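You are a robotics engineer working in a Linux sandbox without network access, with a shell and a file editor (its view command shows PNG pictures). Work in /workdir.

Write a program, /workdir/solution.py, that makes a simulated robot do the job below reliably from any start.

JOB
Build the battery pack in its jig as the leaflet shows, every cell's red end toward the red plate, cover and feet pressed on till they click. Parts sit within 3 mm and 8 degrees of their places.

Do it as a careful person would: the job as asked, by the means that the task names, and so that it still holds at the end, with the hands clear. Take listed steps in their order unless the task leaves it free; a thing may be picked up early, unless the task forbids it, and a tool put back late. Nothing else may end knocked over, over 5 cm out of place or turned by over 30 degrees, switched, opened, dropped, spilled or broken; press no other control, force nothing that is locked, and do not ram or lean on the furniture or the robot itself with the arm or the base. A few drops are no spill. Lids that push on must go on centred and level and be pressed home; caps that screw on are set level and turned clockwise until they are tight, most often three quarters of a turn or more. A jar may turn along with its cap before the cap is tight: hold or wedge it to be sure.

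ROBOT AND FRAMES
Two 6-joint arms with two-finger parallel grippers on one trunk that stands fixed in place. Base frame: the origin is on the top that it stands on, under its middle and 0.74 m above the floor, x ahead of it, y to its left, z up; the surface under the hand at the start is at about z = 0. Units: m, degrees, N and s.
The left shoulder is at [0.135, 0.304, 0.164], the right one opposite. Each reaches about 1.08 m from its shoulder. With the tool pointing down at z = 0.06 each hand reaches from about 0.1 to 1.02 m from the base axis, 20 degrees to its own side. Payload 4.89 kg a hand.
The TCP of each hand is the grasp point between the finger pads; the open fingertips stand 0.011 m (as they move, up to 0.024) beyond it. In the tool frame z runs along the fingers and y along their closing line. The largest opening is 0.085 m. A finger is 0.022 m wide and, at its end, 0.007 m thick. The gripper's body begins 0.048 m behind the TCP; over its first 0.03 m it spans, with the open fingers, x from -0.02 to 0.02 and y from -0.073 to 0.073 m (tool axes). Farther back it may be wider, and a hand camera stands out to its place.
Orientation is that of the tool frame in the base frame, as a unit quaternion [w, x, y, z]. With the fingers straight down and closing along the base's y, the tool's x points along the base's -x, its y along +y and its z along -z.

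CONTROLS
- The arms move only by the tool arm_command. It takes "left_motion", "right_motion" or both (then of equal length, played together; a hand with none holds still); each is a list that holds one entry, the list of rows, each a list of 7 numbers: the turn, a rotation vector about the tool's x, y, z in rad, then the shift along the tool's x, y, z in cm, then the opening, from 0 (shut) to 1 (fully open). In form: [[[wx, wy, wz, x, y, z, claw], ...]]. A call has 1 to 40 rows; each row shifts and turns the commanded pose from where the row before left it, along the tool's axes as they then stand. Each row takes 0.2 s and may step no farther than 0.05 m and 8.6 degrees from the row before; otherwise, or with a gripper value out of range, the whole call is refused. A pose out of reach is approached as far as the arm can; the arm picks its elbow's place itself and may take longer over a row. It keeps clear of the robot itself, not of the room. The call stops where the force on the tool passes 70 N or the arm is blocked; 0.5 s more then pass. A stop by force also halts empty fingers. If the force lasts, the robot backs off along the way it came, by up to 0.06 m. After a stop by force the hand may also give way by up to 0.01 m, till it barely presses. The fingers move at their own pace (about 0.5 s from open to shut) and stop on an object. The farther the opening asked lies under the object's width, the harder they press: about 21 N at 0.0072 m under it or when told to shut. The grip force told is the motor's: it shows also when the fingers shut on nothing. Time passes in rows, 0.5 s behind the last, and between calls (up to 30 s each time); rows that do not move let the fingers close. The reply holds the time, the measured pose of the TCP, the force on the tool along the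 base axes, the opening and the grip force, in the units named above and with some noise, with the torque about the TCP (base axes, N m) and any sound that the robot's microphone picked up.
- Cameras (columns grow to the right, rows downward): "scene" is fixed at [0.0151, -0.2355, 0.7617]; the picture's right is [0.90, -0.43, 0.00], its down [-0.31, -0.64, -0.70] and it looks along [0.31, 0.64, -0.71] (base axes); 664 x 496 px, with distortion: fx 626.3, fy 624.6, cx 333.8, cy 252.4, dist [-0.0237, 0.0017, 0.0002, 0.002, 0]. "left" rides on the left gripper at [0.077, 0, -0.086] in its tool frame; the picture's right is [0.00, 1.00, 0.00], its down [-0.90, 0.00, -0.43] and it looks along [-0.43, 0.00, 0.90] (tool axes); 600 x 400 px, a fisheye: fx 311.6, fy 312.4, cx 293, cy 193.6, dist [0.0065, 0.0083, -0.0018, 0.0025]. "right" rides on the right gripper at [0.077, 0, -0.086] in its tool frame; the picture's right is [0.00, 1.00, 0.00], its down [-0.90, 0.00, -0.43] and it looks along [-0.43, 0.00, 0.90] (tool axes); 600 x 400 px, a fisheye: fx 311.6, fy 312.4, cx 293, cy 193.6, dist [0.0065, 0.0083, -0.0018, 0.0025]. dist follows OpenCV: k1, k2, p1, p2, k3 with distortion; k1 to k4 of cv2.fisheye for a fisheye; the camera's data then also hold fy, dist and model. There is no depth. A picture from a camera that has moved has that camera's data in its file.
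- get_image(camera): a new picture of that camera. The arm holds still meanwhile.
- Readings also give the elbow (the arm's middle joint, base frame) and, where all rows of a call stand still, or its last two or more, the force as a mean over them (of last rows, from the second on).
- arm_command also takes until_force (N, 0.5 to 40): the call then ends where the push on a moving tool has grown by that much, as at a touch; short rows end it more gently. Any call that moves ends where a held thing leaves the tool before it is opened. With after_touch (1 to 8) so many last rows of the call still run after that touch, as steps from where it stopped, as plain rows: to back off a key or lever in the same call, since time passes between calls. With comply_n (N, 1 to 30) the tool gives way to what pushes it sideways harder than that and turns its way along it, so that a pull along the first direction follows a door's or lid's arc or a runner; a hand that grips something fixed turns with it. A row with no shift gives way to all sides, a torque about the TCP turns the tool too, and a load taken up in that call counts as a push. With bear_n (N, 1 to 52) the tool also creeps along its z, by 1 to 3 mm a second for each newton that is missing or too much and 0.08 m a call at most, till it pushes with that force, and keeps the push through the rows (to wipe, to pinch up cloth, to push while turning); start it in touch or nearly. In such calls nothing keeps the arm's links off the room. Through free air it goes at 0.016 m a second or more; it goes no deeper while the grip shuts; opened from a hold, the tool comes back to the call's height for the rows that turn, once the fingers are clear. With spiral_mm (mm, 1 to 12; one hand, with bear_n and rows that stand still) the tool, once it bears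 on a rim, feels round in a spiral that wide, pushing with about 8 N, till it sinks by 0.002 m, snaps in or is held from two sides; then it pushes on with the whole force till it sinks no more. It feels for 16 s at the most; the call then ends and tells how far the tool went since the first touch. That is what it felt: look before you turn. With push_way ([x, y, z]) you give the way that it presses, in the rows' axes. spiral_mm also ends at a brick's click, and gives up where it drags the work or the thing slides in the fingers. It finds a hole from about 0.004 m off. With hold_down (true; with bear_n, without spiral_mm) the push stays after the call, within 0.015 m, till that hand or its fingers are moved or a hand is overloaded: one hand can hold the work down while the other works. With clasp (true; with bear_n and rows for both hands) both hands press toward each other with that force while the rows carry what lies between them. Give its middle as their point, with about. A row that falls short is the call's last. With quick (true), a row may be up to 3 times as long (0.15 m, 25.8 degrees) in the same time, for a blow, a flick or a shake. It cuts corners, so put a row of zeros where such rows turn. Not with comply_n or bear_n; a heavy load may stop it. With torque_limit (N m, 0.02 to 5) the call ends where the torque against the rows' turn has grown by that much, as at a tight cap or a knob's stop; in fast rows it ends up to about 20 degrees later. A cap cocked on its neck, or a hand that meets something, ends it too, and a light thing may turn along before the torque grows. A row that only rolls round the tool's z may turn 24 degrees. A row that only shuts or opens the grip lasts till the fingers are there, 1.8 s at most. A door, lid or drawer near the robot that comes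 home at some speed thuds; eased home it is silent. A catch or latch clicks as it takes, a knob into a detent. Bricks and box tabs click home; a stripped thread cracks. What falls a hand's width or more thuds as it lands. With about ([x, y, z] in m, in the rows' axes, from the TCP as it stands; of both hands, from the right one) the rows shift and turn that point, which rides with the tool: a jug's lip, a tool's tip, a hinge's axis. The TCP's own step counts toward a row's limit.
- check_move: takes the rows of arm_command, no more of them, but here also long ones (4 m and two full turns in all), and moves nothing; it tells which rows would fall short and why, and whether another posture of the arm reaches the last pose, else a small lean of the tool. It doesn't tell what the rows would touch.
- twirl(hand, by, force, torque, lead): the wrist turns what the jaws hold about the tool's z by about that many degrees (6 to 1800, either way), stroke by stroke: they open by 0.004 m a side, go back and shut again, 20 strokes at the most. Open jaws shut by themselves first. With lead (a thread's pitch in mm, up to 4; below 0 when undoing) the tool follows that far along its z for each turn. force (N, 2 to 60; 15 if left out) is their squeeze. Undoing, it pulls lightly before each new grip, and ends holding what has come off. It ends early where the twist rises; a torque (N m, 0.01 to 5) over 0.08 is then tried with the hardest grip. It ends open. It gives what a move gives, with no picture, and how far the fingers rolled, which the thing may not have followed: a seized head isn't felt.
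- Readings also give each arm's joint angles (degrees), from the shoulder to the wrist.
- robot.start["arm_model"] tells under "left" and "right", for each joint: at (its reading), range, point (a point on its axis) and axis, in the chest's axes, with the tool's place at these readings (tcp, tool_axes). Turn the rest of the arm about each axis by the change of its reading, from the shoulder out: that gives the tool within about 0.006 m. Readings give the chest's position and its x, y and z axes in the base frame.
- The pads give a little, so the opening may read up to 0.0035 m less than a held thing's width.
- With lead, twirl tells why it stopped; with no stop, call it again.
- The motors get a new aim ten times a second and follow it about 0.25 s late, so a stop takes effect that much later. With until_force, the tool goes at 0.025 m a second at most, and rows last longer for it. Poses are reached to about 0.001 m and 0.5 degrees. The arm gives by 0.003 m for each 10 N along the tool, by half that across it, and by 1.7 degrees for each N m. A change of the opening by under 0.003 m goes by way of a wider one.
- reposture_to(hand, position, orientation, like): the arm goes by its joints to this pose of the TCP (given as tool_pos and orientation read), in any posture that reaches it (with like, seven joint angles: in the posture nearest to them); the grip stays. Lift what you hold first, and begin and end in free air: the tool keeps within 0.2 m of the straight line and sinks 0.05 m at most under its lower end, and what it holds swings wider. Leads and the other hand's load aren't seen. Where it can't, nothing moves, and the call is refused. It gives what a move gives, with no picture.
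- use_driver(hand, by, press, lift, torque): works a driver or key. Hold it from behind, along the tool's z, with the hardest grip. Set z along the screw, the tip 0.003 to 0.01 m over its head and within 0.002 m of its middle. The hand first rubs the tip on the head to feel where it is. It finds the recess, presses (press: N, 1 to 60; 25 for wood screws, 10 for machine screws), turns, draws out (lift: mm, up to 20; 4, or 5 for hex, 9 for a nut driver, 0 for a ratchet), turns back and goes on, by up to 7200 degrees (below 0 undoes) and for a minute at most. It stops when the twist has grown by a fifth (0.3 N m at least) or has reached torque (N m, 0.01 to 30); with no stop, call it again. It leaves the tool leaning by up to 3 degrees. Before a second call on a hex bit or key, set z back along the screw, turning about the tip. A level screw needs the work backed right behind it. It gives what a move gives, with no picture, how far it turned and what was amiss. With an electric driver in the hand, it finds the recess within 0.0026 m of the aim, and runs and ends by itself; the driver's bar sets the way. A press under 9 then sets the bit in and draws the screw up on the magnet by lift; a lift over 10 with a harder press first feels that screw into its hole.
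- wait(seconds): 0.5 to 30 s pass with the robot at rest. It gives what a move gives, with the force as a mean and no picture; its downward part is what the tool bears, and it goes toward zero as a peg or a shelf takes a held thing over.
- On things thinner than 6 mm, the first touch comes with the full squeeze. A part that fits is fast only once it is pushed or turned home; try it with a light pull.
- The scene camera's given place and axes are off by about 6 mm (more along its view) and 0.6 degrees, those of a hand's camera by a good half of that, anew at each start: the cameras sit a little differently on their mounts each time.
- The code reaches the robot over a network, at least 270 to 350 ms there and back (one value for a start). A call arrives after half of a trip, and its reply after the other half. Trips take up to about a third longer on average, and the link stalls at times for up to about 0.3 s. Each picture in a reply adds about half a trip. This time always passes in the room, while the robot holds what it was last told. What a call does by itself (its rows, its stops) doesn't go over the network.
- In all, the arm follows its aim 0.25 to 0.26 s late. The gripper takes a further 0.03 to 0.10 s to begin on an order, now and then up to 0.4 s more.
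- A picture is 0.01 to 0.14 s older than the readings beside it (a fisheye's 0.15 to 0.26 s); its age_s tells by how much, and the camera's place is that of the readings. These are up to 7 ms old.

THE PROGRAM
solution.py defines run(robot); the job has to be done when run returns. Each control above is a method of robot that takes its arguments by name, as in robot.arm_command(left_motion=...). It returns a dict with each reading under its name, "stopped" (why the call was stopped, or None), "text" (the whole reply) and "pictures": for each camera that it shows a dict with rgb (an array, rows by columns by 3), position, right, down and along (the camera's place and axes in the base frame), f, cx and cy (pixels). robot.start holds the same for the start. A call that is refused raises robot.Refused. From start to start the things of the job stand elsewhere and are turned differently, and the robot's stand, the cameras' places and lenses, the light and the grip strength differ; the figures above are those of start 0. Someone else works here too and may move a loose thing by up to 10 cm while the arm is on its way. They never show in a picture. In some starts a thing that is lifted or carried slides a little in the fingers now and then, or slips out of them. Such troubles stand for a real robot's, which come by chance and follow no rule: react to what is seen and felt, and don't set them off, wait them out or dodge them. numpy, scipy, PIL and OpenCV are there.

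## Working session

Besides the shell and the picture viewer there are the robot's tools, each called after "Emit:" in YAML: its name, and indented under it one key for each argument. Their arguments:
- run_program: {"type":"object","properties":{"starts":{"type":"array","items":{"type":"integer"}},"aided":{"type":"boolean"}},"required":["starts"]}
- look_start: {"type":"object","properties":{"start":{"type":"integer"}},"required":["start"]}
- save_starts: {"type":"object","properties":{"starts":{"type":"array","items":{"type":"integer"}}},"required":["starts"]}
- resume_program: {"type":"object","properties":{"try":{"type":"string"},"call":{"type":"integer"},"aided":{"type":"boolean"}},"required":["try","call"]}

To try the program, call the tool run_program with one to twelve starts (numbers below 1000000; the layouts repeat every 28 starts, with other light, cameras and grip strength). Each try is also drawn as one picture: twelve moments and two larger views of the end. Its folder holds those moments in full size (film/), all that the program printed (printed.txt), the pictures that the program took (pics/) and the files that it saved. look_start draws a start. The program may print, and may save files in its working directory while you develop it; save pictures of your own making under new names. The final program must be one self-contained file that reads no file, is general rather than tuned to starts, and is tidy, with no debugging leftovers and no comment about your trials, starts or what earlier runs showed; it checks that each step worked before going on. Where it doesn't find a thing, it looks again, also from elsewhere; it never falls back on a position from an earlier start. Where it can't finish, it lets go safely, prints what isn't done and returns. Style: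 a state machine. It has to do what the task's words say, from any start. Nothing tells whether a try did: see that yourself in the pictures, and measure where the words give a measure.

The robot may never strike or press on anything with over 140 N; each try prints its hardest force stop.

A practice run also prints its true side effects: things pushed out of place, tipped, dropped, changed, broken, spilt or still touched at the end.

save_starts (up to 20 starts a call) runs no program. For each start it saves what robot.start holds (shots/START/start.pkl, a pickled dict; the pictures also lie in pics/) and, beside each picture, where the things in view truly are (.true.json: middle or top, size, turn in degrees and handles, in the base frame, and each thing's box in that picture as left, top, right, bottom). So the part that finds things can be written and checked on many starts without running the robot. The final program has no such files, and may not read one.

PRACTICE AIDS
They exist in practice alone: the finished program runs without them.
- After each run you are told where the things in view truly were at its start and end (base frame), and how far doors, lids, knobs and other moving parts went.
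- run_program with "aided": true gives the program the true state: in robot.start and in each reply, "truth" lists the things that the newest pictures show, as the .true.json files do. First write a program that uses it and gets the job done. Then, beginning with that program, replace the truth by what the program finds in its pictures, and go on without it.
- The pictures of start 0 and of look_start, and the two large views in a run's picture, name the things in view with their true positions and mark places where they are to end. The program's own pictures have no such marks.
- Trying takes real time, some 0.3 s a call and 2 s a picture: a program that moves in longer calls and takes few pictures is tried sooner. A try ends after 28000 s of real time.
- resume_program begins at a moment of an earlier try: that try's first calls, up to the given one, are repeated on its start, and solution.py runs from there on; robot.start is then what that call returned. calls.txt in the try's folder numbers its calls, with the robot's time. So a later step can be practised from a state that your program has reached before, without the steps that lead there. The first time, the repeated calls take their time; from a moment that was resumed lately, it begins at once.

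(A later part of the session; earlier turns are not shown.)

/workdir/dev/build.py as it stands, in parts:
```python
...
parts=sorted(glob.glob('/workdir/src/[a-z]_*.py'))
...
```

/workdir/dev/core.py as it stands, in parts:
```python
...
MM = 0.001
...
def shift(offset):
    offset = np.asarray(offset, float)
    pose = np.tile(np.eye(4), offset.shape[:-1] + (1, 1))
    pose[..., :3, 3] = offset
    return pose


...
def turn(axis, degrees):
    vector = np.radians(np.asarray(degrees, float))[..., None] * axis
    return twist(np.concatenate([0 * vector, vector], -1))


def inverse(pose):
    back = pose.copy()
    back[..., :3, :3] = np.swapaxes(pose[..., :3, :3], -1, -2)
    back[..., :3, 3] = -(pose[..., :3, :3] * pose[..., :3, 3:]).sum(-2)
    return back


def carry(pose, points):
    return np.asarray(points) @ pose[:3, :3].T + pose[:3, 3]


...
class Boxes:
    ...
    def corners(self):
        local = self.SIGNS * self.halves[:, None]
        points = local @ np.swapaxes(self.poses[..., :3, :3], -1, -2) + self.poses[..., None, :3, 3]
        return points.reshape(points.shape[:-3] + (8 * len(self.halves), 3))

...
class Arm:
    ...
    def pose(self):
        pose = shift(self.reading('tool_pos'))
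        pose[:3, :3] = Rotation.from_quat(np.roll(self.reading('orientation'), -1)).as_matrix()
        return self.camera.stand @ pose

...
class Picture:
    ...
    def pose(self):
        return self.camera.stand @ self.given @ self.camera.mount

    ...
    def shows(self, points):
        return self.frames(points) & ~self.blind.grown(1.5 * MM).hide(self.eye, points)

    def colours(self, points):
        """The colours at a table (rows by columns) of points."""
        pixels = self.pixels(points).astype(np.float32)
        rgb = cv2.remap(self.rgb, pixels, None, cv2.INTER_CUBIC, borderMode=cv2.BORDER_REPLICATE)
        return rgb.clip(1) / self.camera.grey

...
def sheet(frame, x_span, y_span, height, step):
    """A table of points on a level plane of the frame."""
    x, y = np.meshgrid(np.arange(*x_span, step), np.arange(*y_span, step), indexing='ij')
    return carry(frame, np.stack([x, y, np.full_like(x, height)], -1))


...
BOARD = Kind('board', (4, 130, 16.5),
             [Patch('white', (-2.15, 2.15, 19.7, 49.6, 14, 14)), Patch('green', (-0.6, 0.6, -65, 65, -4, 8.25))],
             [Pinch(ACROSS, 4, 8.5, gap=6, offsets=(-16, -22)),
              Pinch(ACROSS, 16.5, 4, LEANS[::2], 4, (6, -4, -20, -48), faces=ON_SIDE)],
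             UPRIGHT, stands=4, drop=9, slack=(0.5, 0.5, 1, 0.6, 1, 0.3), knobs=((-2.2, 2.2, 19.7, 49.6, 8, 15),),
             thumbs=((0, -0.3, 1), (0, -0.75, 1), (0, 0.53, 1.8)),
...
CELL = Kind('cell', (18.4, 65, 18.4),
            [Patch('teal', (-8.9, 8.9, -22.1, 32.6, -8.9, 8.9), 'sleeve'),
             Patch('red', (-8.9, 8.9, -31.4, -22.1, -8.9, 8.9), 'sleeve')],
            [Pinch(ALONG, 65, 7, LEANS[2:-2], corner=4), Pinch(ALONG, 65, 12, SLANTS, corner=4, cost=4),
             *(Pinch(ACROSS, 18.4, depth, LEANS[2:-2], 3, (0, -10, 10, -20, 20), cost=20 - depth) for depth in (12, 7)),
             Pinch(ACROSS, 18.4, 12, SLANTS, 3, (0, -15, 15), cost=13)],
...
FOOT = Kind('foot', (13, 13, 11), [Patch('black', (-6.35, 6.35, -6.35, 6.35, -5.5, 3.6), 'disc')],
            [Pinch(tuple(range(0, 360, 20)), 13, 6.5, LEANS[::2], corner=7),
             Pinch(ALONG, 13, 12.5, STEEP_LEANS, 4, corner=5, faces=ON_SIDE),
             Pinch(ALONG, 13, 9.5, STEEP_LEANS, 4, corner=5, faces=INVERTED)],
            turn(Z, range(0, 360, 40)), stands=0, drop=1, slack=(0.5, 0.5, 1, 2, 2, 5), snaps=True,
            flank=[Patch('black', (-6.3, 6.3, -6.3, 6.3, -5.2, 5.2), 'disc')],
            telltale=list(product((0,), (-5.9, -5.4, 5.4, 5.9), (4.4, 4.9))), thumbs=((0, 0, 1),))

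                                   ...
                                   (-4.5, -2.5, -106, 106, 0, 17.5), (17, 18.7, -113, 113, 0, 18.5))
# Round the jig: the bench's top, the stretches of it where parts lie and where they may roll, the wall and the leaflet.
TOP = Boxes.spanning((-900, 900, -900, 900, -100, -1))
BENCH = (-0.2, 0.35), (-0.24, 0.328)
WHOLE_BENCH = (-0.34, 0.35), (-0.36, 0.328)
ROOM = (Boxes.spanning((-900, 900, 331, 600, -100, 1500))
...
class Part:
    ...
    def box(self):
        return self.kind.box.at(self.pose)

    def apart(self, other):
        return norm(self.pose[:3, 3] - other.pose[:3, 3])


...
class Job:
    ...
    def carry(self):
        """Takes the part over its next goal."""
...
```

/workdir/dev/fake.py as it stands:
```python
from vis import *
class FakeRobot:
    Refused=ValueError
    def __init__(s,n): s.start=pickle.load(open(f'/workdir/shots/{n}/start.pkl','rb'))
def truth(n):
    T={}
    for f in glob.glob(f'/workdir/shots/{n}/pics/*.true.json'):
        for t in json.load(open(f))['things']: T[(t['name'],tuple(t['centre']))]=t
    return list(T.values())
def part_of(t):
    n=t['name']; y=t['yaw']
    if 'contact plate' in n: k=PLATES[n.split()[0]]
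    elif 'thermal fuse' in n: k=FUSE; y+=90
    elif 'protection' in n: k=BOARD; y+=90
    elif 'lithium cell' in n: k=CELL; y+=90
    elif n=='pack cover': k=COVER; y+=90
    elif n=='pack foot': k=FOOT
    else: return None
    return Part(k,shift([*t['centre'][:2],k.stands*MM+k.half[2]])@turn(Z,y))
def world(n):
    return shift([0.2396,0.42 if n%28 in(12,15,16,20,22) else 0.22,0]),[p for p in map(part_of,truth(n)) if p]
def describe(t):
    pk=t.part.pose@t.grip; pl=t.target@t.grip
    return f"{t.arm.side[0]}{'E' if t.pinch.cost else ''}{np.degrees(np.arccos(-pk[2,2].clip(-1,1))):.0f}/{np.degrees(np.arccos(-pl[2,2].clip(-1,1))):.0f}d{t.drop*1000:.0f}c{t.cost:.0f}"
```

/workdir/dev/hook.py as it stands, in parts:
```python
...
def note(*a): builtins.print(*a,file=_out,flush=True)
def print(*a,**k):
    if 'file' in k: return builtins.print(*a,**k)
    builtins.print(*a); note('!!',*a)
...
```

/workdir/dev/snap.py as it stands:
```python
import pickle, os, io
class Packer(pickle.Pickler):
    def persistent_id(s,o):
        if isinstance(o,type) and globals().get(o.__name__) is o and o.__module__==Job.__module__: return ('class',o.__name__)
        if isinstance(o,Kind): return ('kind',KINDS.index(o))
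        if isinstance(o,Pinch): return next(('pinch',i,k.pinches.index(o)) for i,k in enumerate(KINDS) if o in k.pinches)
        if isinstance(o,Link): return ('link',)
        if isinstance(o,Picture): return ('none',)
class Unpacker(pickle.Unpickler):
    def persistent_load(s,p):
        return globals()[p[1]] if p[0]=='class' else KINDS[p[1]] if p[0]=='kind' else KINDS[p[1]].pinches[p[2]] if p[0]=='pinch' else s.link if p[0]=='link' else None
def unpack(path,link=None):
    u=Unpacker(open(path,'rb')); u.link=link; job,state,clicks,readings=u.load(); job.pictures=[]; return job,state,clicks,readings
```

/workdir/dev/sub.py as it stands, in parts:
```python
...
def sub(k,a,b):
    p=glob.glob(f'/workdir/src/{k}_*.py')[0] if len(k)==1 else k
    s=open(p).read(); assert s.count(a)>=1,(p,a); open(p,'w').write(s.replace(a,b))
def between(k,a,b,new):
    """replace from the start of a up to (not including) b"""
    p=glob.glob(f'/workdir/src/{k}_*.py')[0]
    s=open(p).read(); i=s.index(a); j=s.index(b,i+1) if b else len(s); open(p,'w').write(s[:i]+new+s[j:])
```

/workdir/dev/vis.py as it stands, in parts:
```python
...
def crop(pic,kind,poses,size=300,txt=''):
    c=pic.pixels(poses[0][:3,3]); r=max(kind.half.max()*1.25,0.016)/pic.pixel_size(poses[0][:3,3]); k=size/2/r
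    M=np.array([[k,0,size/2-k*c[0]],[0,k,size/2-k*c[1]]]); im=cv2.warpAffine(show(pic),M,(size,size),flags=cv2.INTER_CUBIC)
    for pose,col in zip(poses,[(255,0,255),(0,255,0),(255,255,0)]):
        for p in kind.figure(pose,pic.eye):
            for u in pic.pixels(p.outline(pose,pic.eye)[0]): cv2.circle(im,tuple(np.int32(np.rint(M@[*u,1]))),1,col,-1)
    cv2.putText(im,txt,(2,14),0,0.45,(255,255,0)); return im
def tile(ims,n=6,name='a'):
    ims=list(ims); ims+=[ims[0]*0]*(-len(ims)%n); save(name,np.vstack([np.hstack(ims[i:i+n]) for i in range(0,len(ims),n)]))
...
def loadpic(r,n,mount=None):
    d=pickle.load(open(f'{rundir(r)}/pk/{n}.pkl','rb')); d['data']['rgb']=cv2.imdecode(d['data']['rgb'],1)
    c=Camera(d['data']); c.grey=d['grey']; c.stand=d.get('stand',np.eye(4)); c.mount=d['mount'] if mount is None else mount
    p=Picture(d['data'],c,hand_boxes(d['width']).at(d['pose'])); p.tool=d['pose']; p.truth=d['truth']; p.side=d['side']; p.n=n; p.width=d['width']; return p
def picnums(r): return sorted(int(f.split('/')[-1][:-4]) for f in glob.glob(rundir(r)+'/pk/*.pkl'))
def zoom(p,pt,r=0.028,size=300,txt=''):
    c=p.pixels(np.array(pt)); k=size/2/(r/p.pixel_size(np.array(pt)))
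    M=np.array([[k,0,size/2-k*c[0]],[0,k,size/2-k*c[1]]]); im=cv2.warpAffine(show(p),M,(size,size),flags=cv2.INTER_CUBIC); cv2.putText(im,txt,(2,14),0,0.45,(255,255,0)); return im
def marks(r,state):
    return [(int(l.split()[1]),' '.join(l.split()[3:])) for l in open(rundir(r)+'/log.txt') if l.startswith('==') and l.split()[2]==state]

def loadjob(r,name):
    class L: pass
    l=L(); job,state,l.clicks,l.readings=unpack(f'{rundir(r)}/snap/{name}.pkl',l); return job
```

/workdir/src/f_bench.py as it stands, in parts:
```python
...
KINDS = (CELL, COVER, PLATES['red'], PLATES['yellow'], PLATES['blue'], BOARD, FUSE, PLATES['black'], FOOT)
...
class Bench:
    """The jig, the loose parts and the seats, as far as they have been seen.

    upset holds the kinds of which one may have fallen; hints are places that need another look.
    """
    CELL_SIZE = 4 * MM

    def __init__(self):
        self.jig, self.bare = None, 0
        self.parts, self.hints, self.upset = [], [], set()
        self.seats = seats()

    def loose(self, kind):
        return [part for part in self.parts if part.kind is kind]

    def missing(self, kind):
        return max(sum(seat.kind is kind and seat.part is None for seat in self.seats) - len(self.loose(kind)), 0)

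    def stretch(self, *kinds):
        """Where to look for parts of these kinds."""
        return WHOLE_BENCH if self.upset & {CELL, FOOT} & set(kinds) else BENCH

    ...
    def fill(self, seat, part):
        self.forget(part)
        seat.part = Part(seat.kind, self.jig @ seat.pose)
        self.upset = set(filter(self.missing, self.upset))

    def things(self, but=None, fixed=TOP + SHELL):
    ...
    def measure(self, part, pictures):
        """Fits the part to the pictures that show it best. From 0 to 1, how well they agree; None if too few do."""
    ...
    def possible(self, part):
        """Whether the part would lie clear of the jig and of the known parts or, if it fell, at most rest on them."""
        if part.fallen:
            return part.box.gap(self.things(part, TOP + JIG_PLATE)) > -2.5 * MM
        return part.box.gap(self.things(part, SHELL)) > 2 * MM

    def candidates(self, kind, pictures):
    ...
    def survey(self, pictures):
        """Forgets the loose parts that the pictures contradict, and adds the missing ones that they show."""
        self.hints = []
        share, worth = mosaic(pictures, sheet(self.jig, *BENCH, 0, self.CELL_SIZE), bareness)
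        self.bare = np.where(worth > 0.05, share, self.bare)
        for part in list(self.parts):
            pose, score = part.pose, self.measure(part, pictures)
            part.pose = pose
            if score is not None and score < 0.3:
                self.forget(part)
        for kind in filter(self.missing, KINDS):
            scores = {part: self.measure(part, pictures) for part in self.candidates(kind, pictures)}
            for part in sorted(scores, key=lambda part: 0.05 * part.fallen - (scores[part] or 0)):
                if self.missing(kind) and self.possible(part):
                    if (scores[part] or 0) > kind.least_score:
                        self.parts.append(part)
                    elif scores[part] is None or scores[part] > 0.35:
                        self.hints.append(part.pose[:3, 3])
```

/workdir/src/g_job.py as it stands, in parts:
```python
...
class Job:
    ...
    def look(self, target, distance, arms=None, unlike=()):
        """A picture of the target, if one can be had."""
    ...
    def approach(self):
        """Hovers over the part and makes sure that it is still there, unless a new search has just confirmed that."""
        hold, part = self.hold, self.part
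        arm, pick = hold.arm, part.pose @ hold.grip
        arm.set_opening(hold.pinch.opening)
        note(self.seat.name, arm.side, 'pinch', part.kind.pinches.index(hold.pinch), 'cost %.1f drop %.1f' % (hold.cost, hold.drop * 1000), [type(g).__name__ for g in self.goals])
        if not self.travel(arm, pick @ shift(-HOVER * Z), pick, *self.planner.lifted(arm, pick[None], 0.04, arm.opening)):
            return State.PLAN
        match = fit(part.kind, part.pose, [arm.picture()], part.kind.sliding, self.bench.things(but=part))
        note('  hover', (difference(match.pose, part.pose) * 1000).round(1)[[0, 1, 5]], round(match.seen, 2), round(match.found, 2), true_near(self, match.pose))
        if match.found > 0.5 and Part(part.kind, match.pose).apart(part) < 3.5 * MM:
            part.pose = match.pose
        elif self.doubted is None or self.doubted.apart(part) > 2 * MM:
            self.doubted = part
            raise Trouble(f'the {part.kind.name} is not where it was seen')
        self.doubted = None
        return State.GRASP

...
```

Emit:
resume_program:
  try: "028_start31"
  call: 541
  aided: true

```text
start 31: the program ran to its end; ended at 1669 s after 296 calls; force stops 0; side effects: none; picture: runs/030_start31/film.png
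truly, at the start (base frame, m): black contact plate middle [0.341, 0.459, 0.013], turned 20.0 degrees; blue contact plate middle [0.266, 0.431, 0.013], turned 20.0 degrees; yellow contact plate middle [0.378, 0.473, 0.013], turned 20.0 degrees; red contact plate middle [0.303, 0.445, 0.013], turned 20.0 degrees; green protection board middle [0.409, 0.225, 0.016], turned -92.0 degrees; white thermal fuse middle [0.416, 0.487, 0.013], turned -70.0 degrees; teal lithium cell middle [0.354, 0.325, 0.013], turned -2.0 degrees; teal lithium cell middle [0.352, 0.286, 0.013], turned -2.0 degrees; teal lithium cell middle [0.351, 0.247, 0.013], turned 178.0 degrees; teal lithium cell middle [0.349, 0.208, 0.013], turned -2.0 degrees; teal lithium cell middle [0.347, 0.169, 0.013], turned 178.0 degrees; teal lithium cell middle [0.346, 0.13, 0.013], turned -2.0 degrees; pack cover middle [0.473, 0.215, 0.009], turned -91.0 degrees; pack foot middle [0.496, 0.376, 0.006], turned -100.0 degrees; pack foot middle [0.486, 0.502, 0.006], turned -89.0 degrees; slim netbook battery middle [0.467, -0.055, 0.006], turned -90.0 degrees
truly, at the end (base frame, m): green protection board middle [0.262, 0.255, 0.02], turned -90.0 degrees; teal lithium cell middle [0.305, 0.068, 0.009], turned -64.0 degrees; pack cover middle [0.24, 0.219, 0.026], turned -90.0 degrees; pack foot middle [0.232, 0.317, 0.037], turned -57.0 degrees; pack foot middle [0.483, 0.504, 0.006], turned -84.0 degrees; green main board middle [0.445, -0.3, 0.018], turned -90.0 degrees; netbook leaflet middle [0.614, -0.28, 0.133], turned -90.0 degrees; board rest middle [0.445, -0.3, 0.006], turned -90.0 degrees; blue netbook chassis middle [0.288, -0.3, 0.014], turned -90.0 degrees; blower fan middle [0.386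, -0.097, 0.005], turned -85.0 degrees; slim netbook battery middle [0.467, -0.055, 0.006], turned -90.0 degrees; copper heat sink middle [0.251, -0.06, 0.01], turned -90.0 degrees; blower fan middle [0.378, -0.012, 0.005], turned -94.0 degrees; heat sink rest middle [0.255, -0.06, 0.006], turned -90.0 degrees; grey netbook speaker middle [0.458, -0.505, 0.005], turned -95.0 degrees; card rest middle [0.282, -0.548, 0.006], turned -90.0 degrees
PRESS: the foot 2 is not in its seat
APPROACH: the foot is not where it was seen
APPROACH: the foot is not where it was seen
GRASP: the fingers met something
PLAN: there is no way to take the foot to its seat
APPROACH: the foot is not where it was seen
APPROACH: the foot is not where it was seen
APPROACH: the foot is not where it was seen
APPROACH: the foot is not where it was seen
APPROACH: the foot is not where it was seen
APPROACH: the foot is not where it was seen
Not done: foot 2.
```

```bash
cd /workdir; cut -c1-200 runs/030_start31/out.txt; cd dev; python3 - <<'E'
from vis import *
import os
for n,_ in marks(30,'APPROACH'):
    j=loadjob(30,f'{n}_APPROACH'); print(n,j.part.pose[:3,3].round(3),j.part.pose[2,2].round(2),j.part.fallen)
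E
```

```text
  press -5.7 clicks 2
  press -5.7 clicks 2
!! PRESS: the foot 2 is not in its seat
searched 10 []
foot 2 left pinch 1 cost 11.8 drop 6.5 ['NoneType']
  hover [ 1.6 -0.3 -1.1] 1.0 0.21 [('blower f', [-14, -1, -7], 0, -94.0)]
!! APPROACH: the foot is not where it was seen
searched 6 []
foot 2 left pinch 1 cost 10.0 drop 6.5 ['NoneType']
  hover [-2.1 -0.2 -4.1] 1.0 0.22 [('blower f', [15, 4, -3], 0, -86.0)]
!! APPROACH: the foot is not where it was seen
searched 15 []
foot 2 left pinch 1 cost 12.7 drop 6.5 ['NoneType']
  hover [-0.7  0.1 -4.6] 1.0 0.14 [('blower f', [14, 4, -2], 0, -86.0)]
!! GRASP: the fingers met something
searched 7 []
!! PLAN: there is no way to take the foot to its seat
searched 8 []
foot 2 right pinch 1 cost 12.7 drop 6.5 ['NoneType']
  hover [-0.7  0.2 -2.9] 1.0 0.19 [('blower f', [14, -2, -2], 0, -85.0)]
!! APPROACH: the foot is not where it was seen
searched 5 []
foot 2 right pinch 1 cost 1.5 drop 0.0 ['NoneType']
  hover [-0.3  0.7 17.9] 0.86 0.42 []
!! APPROACH: the foot is not where it was seen
searched 12 []
foot 2 left pinch 1 cost 10.3 drop 6.5 ['NoneType']
  hover [ 1.4 -1.6 14.6] 1.0 0.19 [('blower f', [11, 1, -7], 0, -94.0)]
!! APPROACH: the foot is not where it was seen
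searched 5 []
foot 2 left pinch 1 cost 10.3 drop 6.5 ['NoneType']
  hover [ 0.7  2.6 -9.3] 1.0 0.06 [('blower f', [12, -5, -4], 0, -94.0)]
!! APPROACH: the foot is not where it was seen
searched 3 []
foot 2 left pinch 0 cost 4.1 drop 0.0 ['Seat']
  hover [-0.1  0.1  0.6] 1.0 0.29 []
!! APPROACH: the foot is not where it was seen
searched 4 []
foot 2 left pinch 0 cost 0.6 drop 0.0 ['Seat']
  hover [ -4.7  -0.7 -19.9] 0.69 0.36 [('blower f', [20, 3, 0], 0, -94.0)]
!! APPROACH: the foot is not where it was seen
!! Not done: foot 2.
576 [ 0.391 -0.011  0.012] -0.01 True
603 [ 0.365 -0.102  0.008] 0.2 True
654 [ 0.365 -0.102  0.007] 0.0 True
707 [ 0.373 -0.095  0.007] 0.0 True
730 [ 0.446 -0.101  0.005] -0.37 True
773 [ 0.365 -0.011  0.012] 0.14 True
796 [ 0.365 -0.009  0.009] 0.13 True
811 [ 0.476 -0.101  0.011] 0.77 True
829 [ 0.363 -0.014  0.005] 0.92 True
```

```bash
cd /workdir/dev; cat > m5.py <<'E'
from fake import *
lo=[]; oth=[]
for n in range(28):
    try: J,parts=world(n)
    except Exception as e: continue
    c=np.vstack([p.box.corners() for p in parts])-J[:3,3]; lo.append([*c.min(0)[:2],*c.max(0)[:2]])
    for t in truth(n):
        if not part_of(t) and t['centre'][1]<J[1,3]-0.12: oth.append((round(t['centre'][1]-J[1,3],3),round(t['centre'][0]-J[0,3],3),t['name'],n))
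print(np.min(lo,0),np.max(lo,0)); print(sorted(oth)[::-1][:12])
S=[n for n,_ in marks(30,'SEARCH')]; A=[n for n,_ in marks(30,'APPROACH')]
for a in A:
    s=max(x for x in S if x<a); j=loadjob(30,f'{a}_APPROACH'); pics=[loadpic(30,n) for n in picnums(30) if s<n<=a]
    print(a,len(pics),j.part.pose[:3,3].round(3),round(j.bench.measure(j.part,pics),2),j.bench.measure(Part(FOOT,shift([0.483,0.504,0.0055])),pics))
E
python3 m5.py
```

```text
[-0.08885396 -0.16954678  0.24600017  0.23613819] [ 0.02206941 -0.09095765  0.2799      0.31562084]
[(np.float64(-0.232), np.float64(0.138), 'blower fan', 17), (np.float64(-0.232), np.float64(0.138), 'blower fan', 13), (np.float64(-0.275), np.float64(0.227), 'slim netbook battery', 24), (np.float64(-0.275), np.float64(0.227), 'slim netbook battery', 18), (np.float64(-0.275), np.float64(0.227), 'slim netbook battery', 14), (np.float64(-0.275), np.float64(0.227), 'slim netbook battery', 2), (np.float64(-0.5), np.float64(0.374), 'netbook leaflet', 22), (np.float64(-0.5), np.float64(0.374), 'netbook leaflet', 16), (np.float64(-0.5), np.float64(0.374), 'netbook leaflet', 12)]
576 10 [ 0.391 -0.011  0.012] 0.52 None
603 6 [ 0.365 -0.102  0.008] 0.47 None
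654 15 [ 0.365 -0.102  0.007] 0.51 None
707 8 [ 0.373 -0.095  0.007] 0.51 None
730 5 [ 0.446 -0.101  0.005] 0.46 None
773 12 [ 0.365 -0.011  0.012] 0.48 None
796 5 [ 0.365 -0.009  0.009] 0.61 None
811 3 [ 0.476 -0.101  0.011] 0.58 None
829 4 [ 0.363 -0.014  0.005] 0.56 None
```

```bash
cd /workdir/dev; python3 - <<'E'
from sub import *
sub('d',"BENCH = (-0.2, 0.35), (-0.24, 0.328)\n","BENCH = (-0.2, 0.35), (-0.205, 0.328)\n")
sub('d',"the stretches of it where parts lie and where they may roll","the stretches of it where parts lie and where cells may roll")
sub('f',"return WHOLE_BENCH if self.upset & {CELL, FOOT} & set(kinds) else BENCH","return WHOLE_BENCH if CELL in kinds and CELL in self.upset else BENCH")
sub('f',"""    upset holds the kinds of which one may have fallen; hints are places that need another look.
""","""    upset holds the kinds of which one may have fallen; hints are places that need another look;
    phantoms are finds that did not hold up, and count against the next find in the same place.
""")
sub('f',"self.parts, self.hints, self.upset = [], [], set()","self.parts, self.hints, self.phantoms, self.upset = [], [], [], set()")
sub('f',"        self.upset = set(filter(self.missing, self.upset))\n","        self.upset, self.phantoms = set(filter(self.missing, self.upset)), []\n")
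between('f',"        for kind in filter(self.missing, KINDS):\n","","""        for kind in filter(self.missing, KINDS):
            scores = {part: self.credit(part, pictures) for part in self.candidates(kind, pictures)}
            if kind in self.upset: note('   cand', kind.name, [(round(s, 2), (p.pose[:3, 3] * 1000).round().astype(int).tolist(), round(float(p.pose[2, 2]), 1), int(self.possible(p))) for p, s in sorted(scores.items(), key=lambda x: -x[1])[:3]])
            for part in sorted(scores, key=lambda part: -scores[part]):
                if self.missing(kind) and self.possible(part):
                    if scores[part] > kind.least_score:
                        self.parts.append(part)
                    elif scores[part] > 0.35:
                        self.hints.append(part.pose[:3, 3])

    def credit(self, part, pictures):
        \"\"\"How far a find is to be believed; one that too few pictures show is just worth another look.\"\"\"
        score = self.measure(part, pictures)
        doubts = sum(phantom.kind is part.kind and phantom.apart(part) < 8 * MM for phantom in self.phantoms)
        return 0.4 if score is None else float(score) - 0.03 * part.fallen - 0.08 * doubts
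""")
sub('f',"""        return 0.4 if score is None else float(score) - 0.03 * part.fallen - 0.08 * doubts
""","""        return 0.4 if score is None else float(score) - 0.03 * part.fallen - 0.08 * doubts


""")
sub('g',"""            self.doubted = part
""","""            self.doubted = part
            self.bench.phantoms.append(part)
""")
sub('d',"telltale=list(product((0,), (-5.9, -5.4, 5.4, 5.9), (4.4, 4.9))), thumbs=((0, 0, 1),))","telltale=list(product((0,), (-5.9, -5.4, 5.4, 5.9), (4.4, 4.9))), thumbs=((0, 0, 1),), least_score=0.6)")
E
tail -5 ../src/f_bench.py; head -3 ../src/g_job.py
cat > x.py <<'E'
TIMES=lambda seat:1
SEED=1
E
cd ..; python3 dev/build.py dev/snap.py dev/hook.py dev/x.py dev/drop.py
```

```text
        score = self.measure(part, pictures)
        doubts = sum(phantom.kind is part.kind and phantom.apart(part) < 8 * MM for phantom in self.phantoms)
        return 0.4 if score is None else float(score) - 0.03 * part.fallen - 0.08 * doubts


# ---------------------------------------------------------------- the job

class State(Enum):
```

Emit:
run_program:
  starts: [14]
  aided: true

```text
start 14: the program ran to its end; ended at 870 s after 455 calls; force stops 0; side effects: none; picture: runs/031_start14/film.png
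truly, at the start (base frame, m): black contact plate middle [0.235, 0.448, 0.013], turned -23.0 degrees; blue contact plate middle [0.161, 0.479, 0.013], turned -23.0 degrees; yellow contact plate middle [0.272, 0.432, 0.013], turned -23.0 degrees; red contact plate middle [0.198, 0.463, 0.013], turned -23.0 degrees; green protection board middle [0.394, 0.172, 0.016], turned -88.0 degrees; white thermal fuse middle [0.309, 0.417, 0.013], turned -113.0 degrees; teal lithium cell middle [0.331, 0.267, 0.013], turned 2.0 degrees; teal lithium cell middle [0.333, 0.228, 0.013], turned 2.0 degrees; teal lithium cell middle [0.335, 0.189, 0.013], turned -178.0 degrees; teal lithium cell middle [0.336, 0.15, 0.013], turned 2.0 degrees; teal lithium cell middle [0.338, 0.111, 0.013], turned -178.0 degrees; teal lithium cell middle [0.339, 0.072, 0.013], turned 2.0 degrees; pack cover middle [0.466, 0.208, 0.009], turned -87.0 degrees; pack foot middle [0.363, 0.525, 0.006], turned -58.0 degrees; pack foot middle [0.341, 0.32, 0.006], turned -123.0 degrees; slim netbook battery middle [0.467, -0.055, 0.006], turned -90.0 degrees
truly, at the end (base frame, m): black contact plate middle [0.239, 0.327, 0.022], turned 75.0 degrees; blue contact plate middle [0.236, 0.256, 0.018], turned -90.0 degrees; yellow contact plate middle [0.237, 0.184, 0.018], turned -90.0 degrees; red contact plate middle [0.237, 0.111, 0.018], turned -90.0 degrees; green protection board middle [0.381, 0.192, 0.009], turned -88.0 degrees; white thermal fuse middle [0.314, 0.415, 0.013], turned -113.0 degrees; teal lithium cell middle [0.331, 0.267, 0.013], turned 2.0 degrees; teal lithium cell middle [0.333, 0.228, 0.013], turned 2.0 degrees; teal lithium cell middle [0.335, 0.189, 0.013], turned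 -178.0 degrees; teal lithium cell middle [0.336, 0.15, 0.013], turned 2.0 degrees; teal lithium cell middle [0.338, 0.111, 0.013], turned -178.0 degrees; teal lithium cell middle [0.339, 0.072, 0.013], turned 2.0 degrees; pack cover middle [0.466, 0.208, 0.009], turned -87.0 degrees; pack foot middle [0.363, 0.525, 0.006], turned -58.0 degrees; pack foot middle [0.341, 0.32, 0.006], turned -123.0 degrees; green main board middle [0.445, -0.3, 0.018], turned -90.0 degrees
CARRY: harness drop
GRASP: harness drop
CARRY: harness drop
GRASP: harness drop
CARRY: harness drop
PLAN: there is no way to take the board to its seat
PLAN: there is no way to take the board to its seat
PLAN: there is no way to take the board to its seat
PLAN: there is no way to take the board to its seat
PLAN: there is no way to take the board to its seat
PLAN: there is no way to take the board to its seat
Not done: board, fuse, back cell 1, back cell 2, back cell 3, front cell 1, front cell 2, front cell 3, cover, foot 1, foot 2.
```

```bash
cd /workdir; cut -c1-230 runs/031_start14/out.txt | head -90
```

```text
calibrated left 5 48 0.09 [ 1.4 -3.9 -1.5  0.4 -1.5 -0.5] [239.9 219.6   0.    0.    0.   -0.8]
calibrated right 5 41 0.08 [ 2.  -0.7 -7.8 -2.5 -1.9 -0.7] [240.3 220.1   0.    0.    0.    0.6]
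searched 6 []
black plate right pinch 1 cost 9.2 drop 6.0 ['Seat']
  hover [ 0.7  0.1 -1. ] 1.0 0.82 [('black co', [-1, 0, 0], 0, -23.0), ('contact ', [-1, 0, -8], 0, -113.0)]
DROP CARRY 10 15 [0.258 0.363 0.101]
!! CARRY: harness drop
   cand black plate [(0.91, [266, 379, 2], -0.1, 1), (0.5, [266, 376, 3], 0.0, 1), (0.4, [502, 285, 13], 1.0, 1)]
searched 3 []
  FOUND [([0.266, 0.379, 0.002], np.float64(-0.14), [('black co', [-1, -1, 1], 90, -80.0)])]
black plate right pinch 3 cost 4.4 drop 0.0 ['Hold', 'Seat']
  hover [  0.   -0.1 -16. ] 1.0 0.53 [('black co', [-1, 0, 1], 90, -80.0)]
  w 0.0053 in hand [ 1.   0.  -0.4 -0.1  9.1  0.3] 0.42 0.46 0.46 jig 8 [ 0. -0.] [('black co', [0, 0, -1], 174, 90.0)]
  feel 5.0 [0.2 0.  5.9] clicks 0
  press 4.8 clicks 0
   end 4.4
   end -1.3
  press -0.9 clicks 0
red plate left pinch 1 cost 12.3 drop 4.0 ['Seat']
  hover [ 0.   0.2 -5.4] 1.0 0.83 [('red cont', [0, 0, 0], 0, -23.0)]
DROP GRASP 6 7 [0.207 0.46  0.078]
!! GRASP: harness drop
   cand red plate [(0.87, [198, 463, 13], 1.0, 1), (0.85, [198, 463, 13], 1.0, 1), (0.84, [198, 463, 13], 1.0, 1)]
searched 3 []
  FOUND []
red plate left pinch 1 cost 12.3 drop 4.0 ['Seat']
  hover [-0.5  0.4 -5.8] 1.0 0.82 [('red cont', [1, 0, 0], 0, -23.0)]
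  w 0.0393 in hand [ -2.6  -0.1   0.1   0.4 106.1  -0.6] 0.57 0.76 0.73 jig 4 [-0.1 -0.8] [('red cont', [0, -1, 0], 0, -90.0)]
  feel 4.0 [ 1.2 -0.5  6.2] clicks 0
  feel 4.0 [ 0.3 -0.3  6.1] clicks 0
  feel 4.0 [0.6 1.5 3.5] clicks 0
  press -0.4 clicks 0
  press -0.4 clicks 0
  seated [ 0.4 -0.1  0.6 -9.7  0.9  3. ] 0.8 0.99 [('red cont', [0, 0, 0], 0, -90.0)]
yellow plate left pinch 0 cost 6.9 drop 0.5 ['Seat']
yellow plate left pinch 1 cost 7.2 drop 4.0 ['Seat']
  hover [ 0.2  0.  -1.1] 1.0 0.79 [('yellow c', [0, 0, 0], 0, -23.0)]
DROP CARRY 9 11 [0.237 0.18  0.078]
!! CARRY: harness drop
   cand yellow plate [(0.82, [237, 183, 24], 1.0, 1), (0.81, [237, 183, 24], 1.0, 1), (0.71, [234, 181, 23], 1.0, 1)]
searched 3 []
  FOUND [([0.237, 0.183, 0.024], np.float64(0.96), [('yellow c', [0, 0, -1], 16, -91.0)])]
  press 8.1 clicks 0
   end 9.8
   end 4.5
  press 7.3 clicks 0
   end -0.2
   end -0.3
  seated [ 0.9  0.6  0.6 11.3 -8.7  0.6] 0.85 0.96 [('yellow c', [0, 1, 0], 4, -90.0)]
blue plate left pinch 1 cost 17.6 drop 7.0 ['Seat']
blue plate left pinch 1 cost 17.6 drop 7.0 ['Seat']
blue plate right pinch 1 cost 17.1 drop 7.0 ['Seat']
blue plate right pinch 1 cost 17.1 drop 7.0 ['Seat']
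blue plate right pinch 1 cost 23.4 drop 7.5 ['Seat']
blue plate right pinch 1 cost 23.4 drop 7.5 ['Seat']
blue plate left pinch 1 cost 23.9 drop 7.5 ['Seat']
blue plate left pinch 1 cost 23.9 drop 7.5 ['Seat']
blue plate right pinch 2 cost 25.9 drop 0.0 ['NoneType']
blue plate right pinch 2 cost 25.9 drop 0.0 ['NoneType']
blue plate left pinch 2 cost 26.7 drop 0.0 ['NoneType']
blue plate left pinch 2 cost 26.7 drop 0.0 ['NoneType']
blue plate right pinch 2 cost 30.8 drop 0.0 ['NoneType']
  hover [ 0.5 -0.4 -5.7] 1.0 0.9 [('blue con', [-1, 1, 0], 0, -23.0)]
   cand blue plate [(0.9, [176, 395, 9], 1.0, 1), (0.9, [176, 395, 9], 1.0, 1), (0.87, [176, 395, 13], 1.0, 1)]
searched 3 []
  FOUND [([0.176, 0.395, 0.009], np.float64(1.0), [('blue con', [0, 0, 0], 0, 0.0)])]
blue plate right pinch 1 cost 13.4 drop 7.0 ['Seat']
  hover [-0.1  0.5  7.9] 1.0 0.87 [('blue con', [0, 0, 0], 0, 0.0)]
DROP GRASP 7 8 [0.189 0.395 0.076]
!! GRASP: harness drop
   cand blue plate [(0.9, [175, 396, 9], 1.0, 1), (0.9, [175, 396, 9], 1.0, 1), (0.9, [175, 396, 9], 1.0, 1)]
searched 3 []
  FOUND [([0.175, 0.396, 0.009], np.float64(1.0), [('blue con', [0, 0, 0], 0, 0.0)])]
blue plate left pinch 1 cost 11.9 drop 6.5 ['Seat']
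  hover [-1.3  0.1 -1.5] 1.0 0.91 [('blue con', [1, 0, 0], 0, 0.0)]
  w 0.0394 in hand [ -2.8  -0.2  -0.8  -1.  146.3   4.3] 0.58 0.83 0.75 jig 2 [0. 0.] [('blue con', [0, -1, 0], 0, -90.0)]
  feel 6.5 [0.5 0.1 6.2] clicks 0
  press -0.1 clicks 0
  press -0.1 clicks 0
  seated [-0.1 -0.1  0.2  6.6 10.1  8.9] 0.85 0.99 [('blue con', [-1, 0, 0], 0, -90.0)]
board left pinch 0 cost 3.1 drop 5.5 ['Seat']
  hover [-0.   0.2  7.9] 1.0 0.77 [('green pr', [-1, 0, 4], 0, -88.0)]
DROP CARRY 1 7 [0.343 0.195 0.088]
!! CARRY: harness drop
   cand board [(0.9, [378, 192, 9], 0.4, 1), (0.73, [374, 193, 16], 0.3, 0), (0.56, [374, 261, 11], 0.4, 1)]
searched 3 []
  FOUND [([0.378, 0.192, 0.009], np.float64(0.4), [('green pr', [3, 0, 0], 70, -88.0)])]
!! PLAN: there is no way to take the board to its seat
   cand board [(0.81, [378, 192, 9], 0.4, 1), (0.53, [374, 262, 12], -0.0, 1), (0.47, [432, 123, 13], 0.0, 0)]
searched 3 []
```

```bash
cd /workdir/dev; python3 - <<'E'
from vis import *
r=31
S=marks(r,'SEARCH'); A=marks(r,'APPROACH'); print(S[:3],A[:3],marks(r,'INSERT')[:1],marks(r,'HAND_OVER'))
a=A[1][0]; s=S[1][0]; j=loadjob(r,f'{a}_APPROACH'); pics=[loadpic(r,n) for n in picnums(r) if s<n<=a+6]
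ims=[zoom(p,j.part.pose[:3,3],txt=str(p.n)) for p in pics]+[crop(p,j.part.kind,[j.part.pose]) for p in pics]
print(j.part.pose.round(2))
a=marks(r,'PLAN')[-1][0]; s=max(x for x,_ in S if x<a); j=loadjob(r,f'{a}_PLAN'); part=j.bench.loose(BOARD)[0]; pics=[loadpic(r,n) for n in picnums(r) if s<n<=a]
print(part.pose.round(3))
ims+=[zoom(p,part.pose[:3,3],0.085) for p in pics[:3]]+[crop(pics[0],BOARD,[part.pose])]
tile(ims,4)
E
```

```text
[(34, 'black plate cpu 5'), (71, 'black plate cpu 18'), (140, 'red plate cpu 27')] [(54, 'black plate cpu 18'), (80, 'black plate cpu 26'), (130, 'red plate cpu 27')] [(103, 'black plate cpu 27')] [(92, 'black plate cpu 27')]
[[ 0.04 -0.99 -0.16  0.27]
 [-0.13 -0.16  0.98  0.38]
 [-0.99 -0.02 -0.14  0.  ]
 [ 0.    0.    0.    1.  ]]
[[ 0.364 -0.039  0.931  0.378]
 [ 0.011  0.999  0.038  0.192]
 [-0.932 -0.003  0.364  0.009]
 [ 0.     0.     0.     1.   ]]
```

View /workdir/view/a.png

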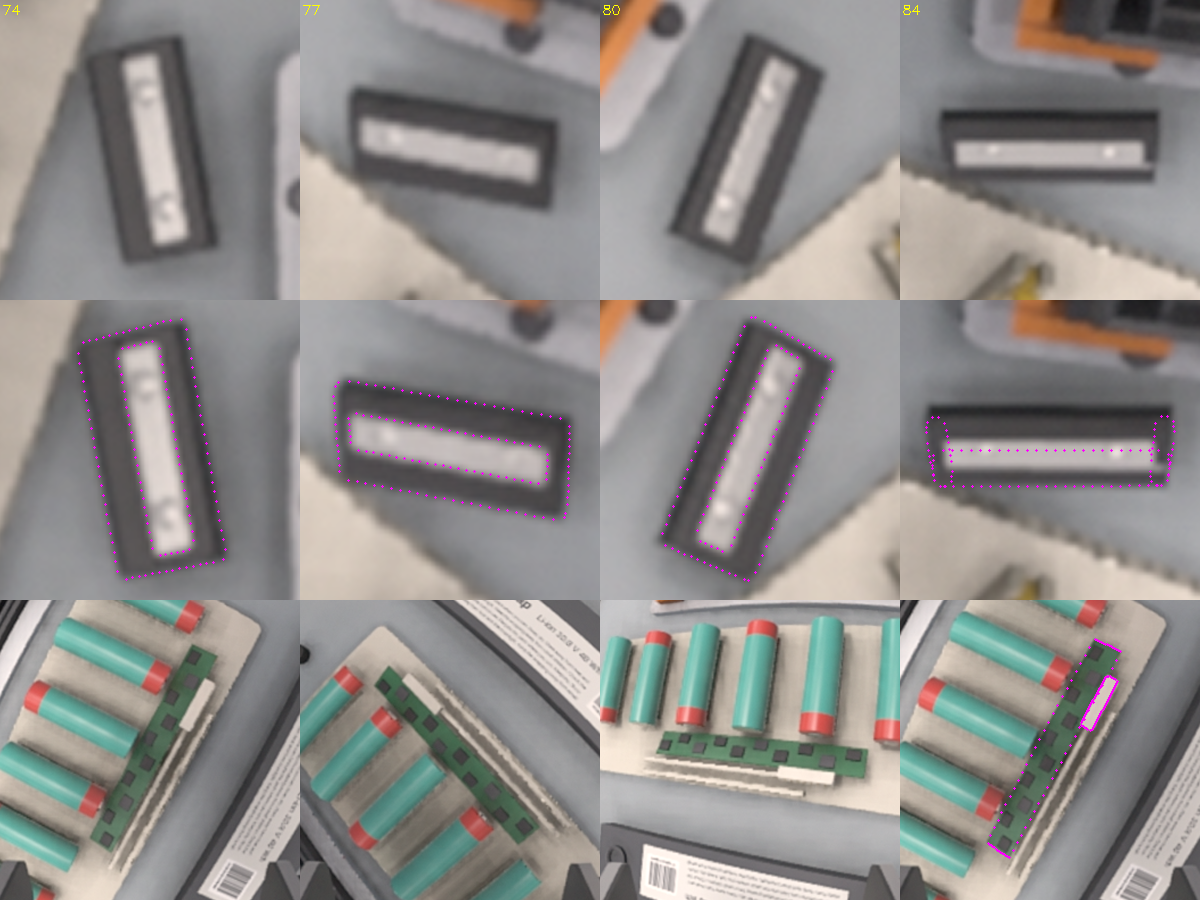

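```bash
cd /workdir/dev; python3 - <<'E'
from vis import *
r=31
j=loadjob(r,'80_APPROACH'); P=j.part.pose
for n in (74,77,80,84): p=loadpic(r,n); print(n,(carry(inverse(P),p.eye)*1000).round(),[(t['centre'],t['tilt'],t['yaw'],t['size']) for t in p.truth if 'black co' in t['name']])
print([n for n in picnums(r) if n<130])
ims=[]
for n in picnums(r):
    if n>125: break
    p=loadpic(r,n); T=[t for t in p.truth if 'black co' in t['name']]
    if T and p.shows(np.array([T[0]['centre']])).all() and n not in (74,77,80): ims.append(zoom(p,T[0]['centre'],txt=f"{n} {T[0]['tilt']} {T[0]['yaw']}"))
tile(ims[-12:],4)
E
sed -n '/== 80 APPROACH/,/== 130/p' ../runs/031_start14/log.txt | cut -c1-150 | grep -v check_move | head -40
```

```text
74 [-206.   15.  -79.] [([0.265, 0.378, 0.003], 90, -80.0, [0.005, 0.04, 0.018])]
77 [-185.   70. -137.] [([0.265, 0.378, 0.003], 90, -80.0, [0.005, 0.04, 0.018])]
80 [-179.  -31. -126.] [([0.265, 0.378, 0.003], 90, -80.0, [0.005, 0.04, 0.018])]
84 [ -96.    3. -149.] [([0.265, 0.378, 0.003], 90, -80.0, [0.005, 0.04, 0.018])]
[5, 8, 11, 14, 17, 22, 25, 28, 31, 34, 37, 42, 45, 48, 51, 54, 60, 74, 77, 80, 84, 104]
== 80 APPROACH black plate cpu 26
81 arm_command {'right_motion': 3} t 170.3 pos [0.309, 0.337, 0.0866] F [-0.2, 0.4, 0.8] w 0.0473 0.0 None []
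83 arm_command {'right_motion': 15} t 174.6 pos [0.268, 0.3541, 0.0629] F [-0.4, -0.5, -0.4] w 0.0473 0.1 None []
84 get_image {'camera': 'right'} 
== 84 GRASP black plate cpu 26
85 arm_command {'right_motion': 4} t 176.9 pos [0.2681, 0.3634, 0.0389] F [0.5, 0.4, -0.3] w 0.0473 0.1 None []
86 arm_command {'right_motion': 4, 'until_force': 6} t 178.6 pos [0.267, 0.3703, 0.0271] F [-0.2, 0.3, 0.1] w 0.0473 0.1 None []
87 arm_command {'right_motion': 2} t 180.0 pos [0.2669, 0.3702, 0.0272] F [-0.5, -0.4, 0.2] w 0.0473 0.1 None []
88 arm_command {'right_motion': 2} t 181.3 pos [0.2671, 0.3701, 0.0258] F [0.1, 0.4, 0.3] w 0.0473 0.0 None []
89 arm_command {'right_motion': 3} t 183.0 pos [0.2672, 0.3707, 0.0261] F [1.0, 0.0, 0.1] w 0.0399 26.2 None []
90 arm_command {'right_motion': 8} t 185.5 pos [0.267, 0.3726, 0.0736] F [0.6, -0.6, 0.0] w 0.0399 25.8 None []
== 90 CARRY black plate cpu 26
92 arm_command {'right_motion': 19} t 190.6 pos [0.2646, 0.0982, 0.0943] F [-0.2, 0.3, -1.1] w 0.0399 25.8 None []
== 92 HAND_OVER black plate cpu 27
94 arm_command {'left_motion': 23} t 196.5 pos [0.3181, 0.1709, 0.1323] F [0.0, 0.1, 0.8] w 0.0184 0.0 None []
95 arm_command {'left_motion': 6} t 198.6 pos [0.297, 0.1435, 0.1057] F [0.2, -1.4, 0.5] w 0.0184 0.0 None []
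96 arm_command {'left_motion': 4, 'until_force': 6} t 200.3 pos [0.2899, 0.1329, 0.0967] F [0.2, 0.3, 0.0] w 0.0184 0.0 None []
97 arm_command {'left_motion': 3} t 202.0 pos [0.29, 0.1329, 0.0967] F [0.2, -0.4, -0.4] w 0.0053 22.8 None []
98 arm_command {'right_motion': 3} t 203.7 pos [0.2647, 0.0981, 0.0942] F [1.0, -0.2, 0.7] w 0.0475 0.1 None []
99 arm_command {'right_motion': 12} t 206.9 pos [0.2347, 0.0522, 0.1202] F [-0.1, 0.4, 0.0] w 0.0475 0.1 None []
== 99 CARRY black plate cpu 27
101 arm_command {'right_motion': 19} t 212.1 pos [0.392, -0.2574, 0.3048] F [-1.0, 0.5, -0.1] w 0.0475 0.1 None []
103 arm_command {'left_motion': 13} t 215.9 pos [0.2418, 0.3294, 0.0801] F [0.2, -0.1, 0.4] w 0.0053 23.0 None []
== 103 INSERT black plate cpu 27
104 get_image {'camera': 'left'} 
105 arm_command {'left_motion': 5} t 218.4 pos [0.2412, 0.3291, 0.0569] F [1.1, -0.8, 0.4] w 0.0053 23.2 None []
106 arm_command {'left_motion': 1} t 219.5 pos [0.2412, 0.3291, 0.0569] F [-0.6, -0.2, -0.1] w 0.0053 22.8 None []
107 arm_command {'left_motion': 9, 'until_force': 8} t 222.6 pos [0.2416, 0.3288, 0.0487] F [-0.4, 0.5, 0.2] w 0.0053 23.2 stopped in row 9 (left hand
108 arm_command {'left_motion': 3} t 224.1 pos [0.2417, 0.3288, 0.0486] F [0.5, 0.4, 0.7] w 0.01 0.0 None []
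109 arm_command {'left_motion': 5} t 226.0 pos [0.2415, 0.3303, 0.0712] F [0.1, -0.1, -0.9] w 0.01 0.1 None []
== 109 PRESS black plate cpu 27
111 arm_command {'left_motion': 5} t 228.3 pos [0.2292, 0.3309, 0.0693] F [-0.4, 0.3, 1.2] w 0.0 21.0 None []
112 arm_command {'left_motion': 1} t 229.4 pos [0.2296, 0.331, 0.0651] F [-0.2, 1.3, -0.1] w 0.0 20.9 None []
113 arm_command {'left_motion': 10, 'until_force': 6} t 231.7 pos [0.2298, 0.3317, 0.0575] F [0.3, -0.3, 1.7] w 0.0 20.9 stopped in row 7 (left hand):
114 arm_command {'left_motion': 4} t 233.6 pos [0.2294, 0.3315, 0.0699] F [0.3, -0.3, -0.4] w 0.0 20.9 None []
116 arm_command {'left_motion': 3} t 235.5 pos [0.2412, 0.3299, 0.0706] F [0.8, -0.1, 0.0] w 0.0 20.9 None []
117 arm_command {'left_motion': 1} t 236.7 pos [0.2412, 0.3299, 0.0659] F [0.2, -0.4, 0.9] w 0.0 21.3 None []
118 arm_command {'left_motion': 10, 'until_force': 9.0} t 239.0 pos [0.2417, 0.3305, 0.0571] F [-1.0, -0.8, 2.6] w 0.0 20.8 stopped in row 8 (left han
119 arm_command {'left_motion': 6} t 241.2 pos [0.2363, 0.3297, 0.0544] F [2.2, 0.3, 6.1] w 0.0 21.0 None []
120 arm_command {'left_motion': 4} t 242.8 pos [0.235, 0.3287, 0.0704] F [0.7, 0.0, -0.2] w 0.0 20.6 None []
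```

View /workdir/view/a.png

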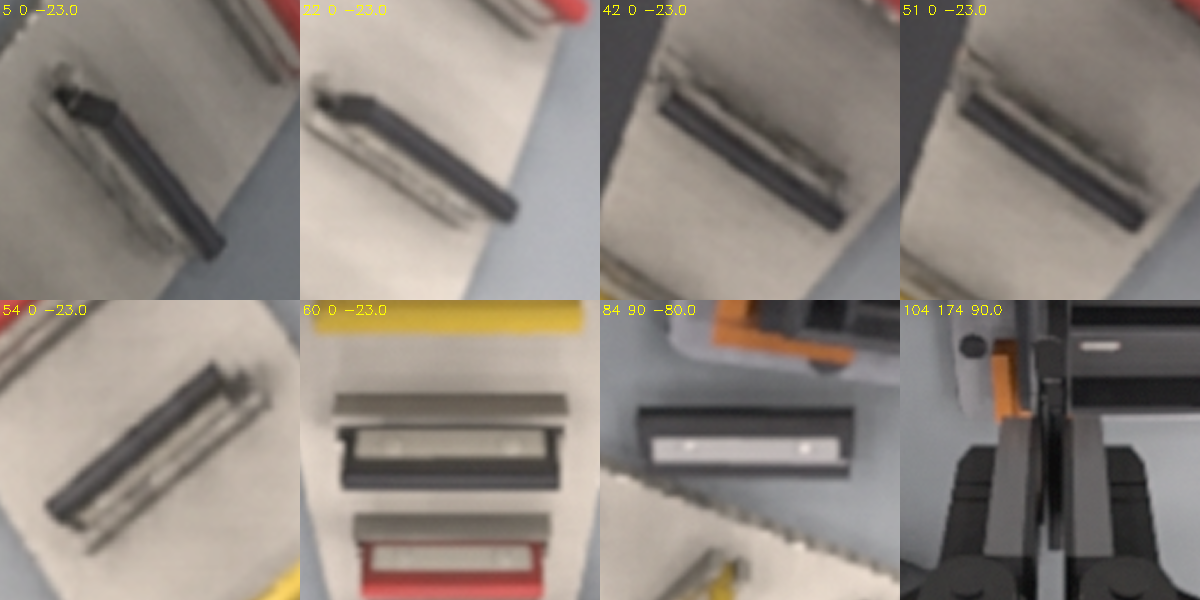

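```bash
cd /workdir/dev; python3 - <<'E'
from vis import *
r=31
F=shift([0.265,0.378,0])@turn(Z,10)
ims=[]
for h in (0.0045,):
  for n in (74,77,80,84):
    p=loadpic(r,n); pts=sheet(F,(-0.025,0.025),(-0.015,0.015),h,0.0001)
    im=(255*np.clip(p.colours(pts)*0.55,0,1)**0.6).astype(np.uint8)
    for y in range(0,300,50): im[:12,y]=(255,255,0); im[-12:,y]=(255,255,0)
    im[:,150]=(255,0,0); ims.append(im); print(n,carry(inverse(F),p.eye).round(3))
tile(ims,4)
E
grep -l "plate.*90, " ../runs/02*/out.txt ../runs/01*/out.txt; grep -h "co', \[.*\], \(8[5-9]\|9[0-5]\)," ../runs/0[12]*/out.txt | head -5 | cut -c1-200
```

```text
74 [-0.018 -0.05   0.216]
77 [-0.074 -0.109  0.202]
80 [ 0.027 -0.1    0.196]
84 [-0.005 -0.134  0.117]
../runs/016_start9/out.txt
yellow plate right hover [ 0.3 -0.2 -0.7] 1.0 0.88 [('black co', [-17, 1, -6], 90, 15.0), ('yellow c', [0, 1, 0], 0, 12.0)]
```

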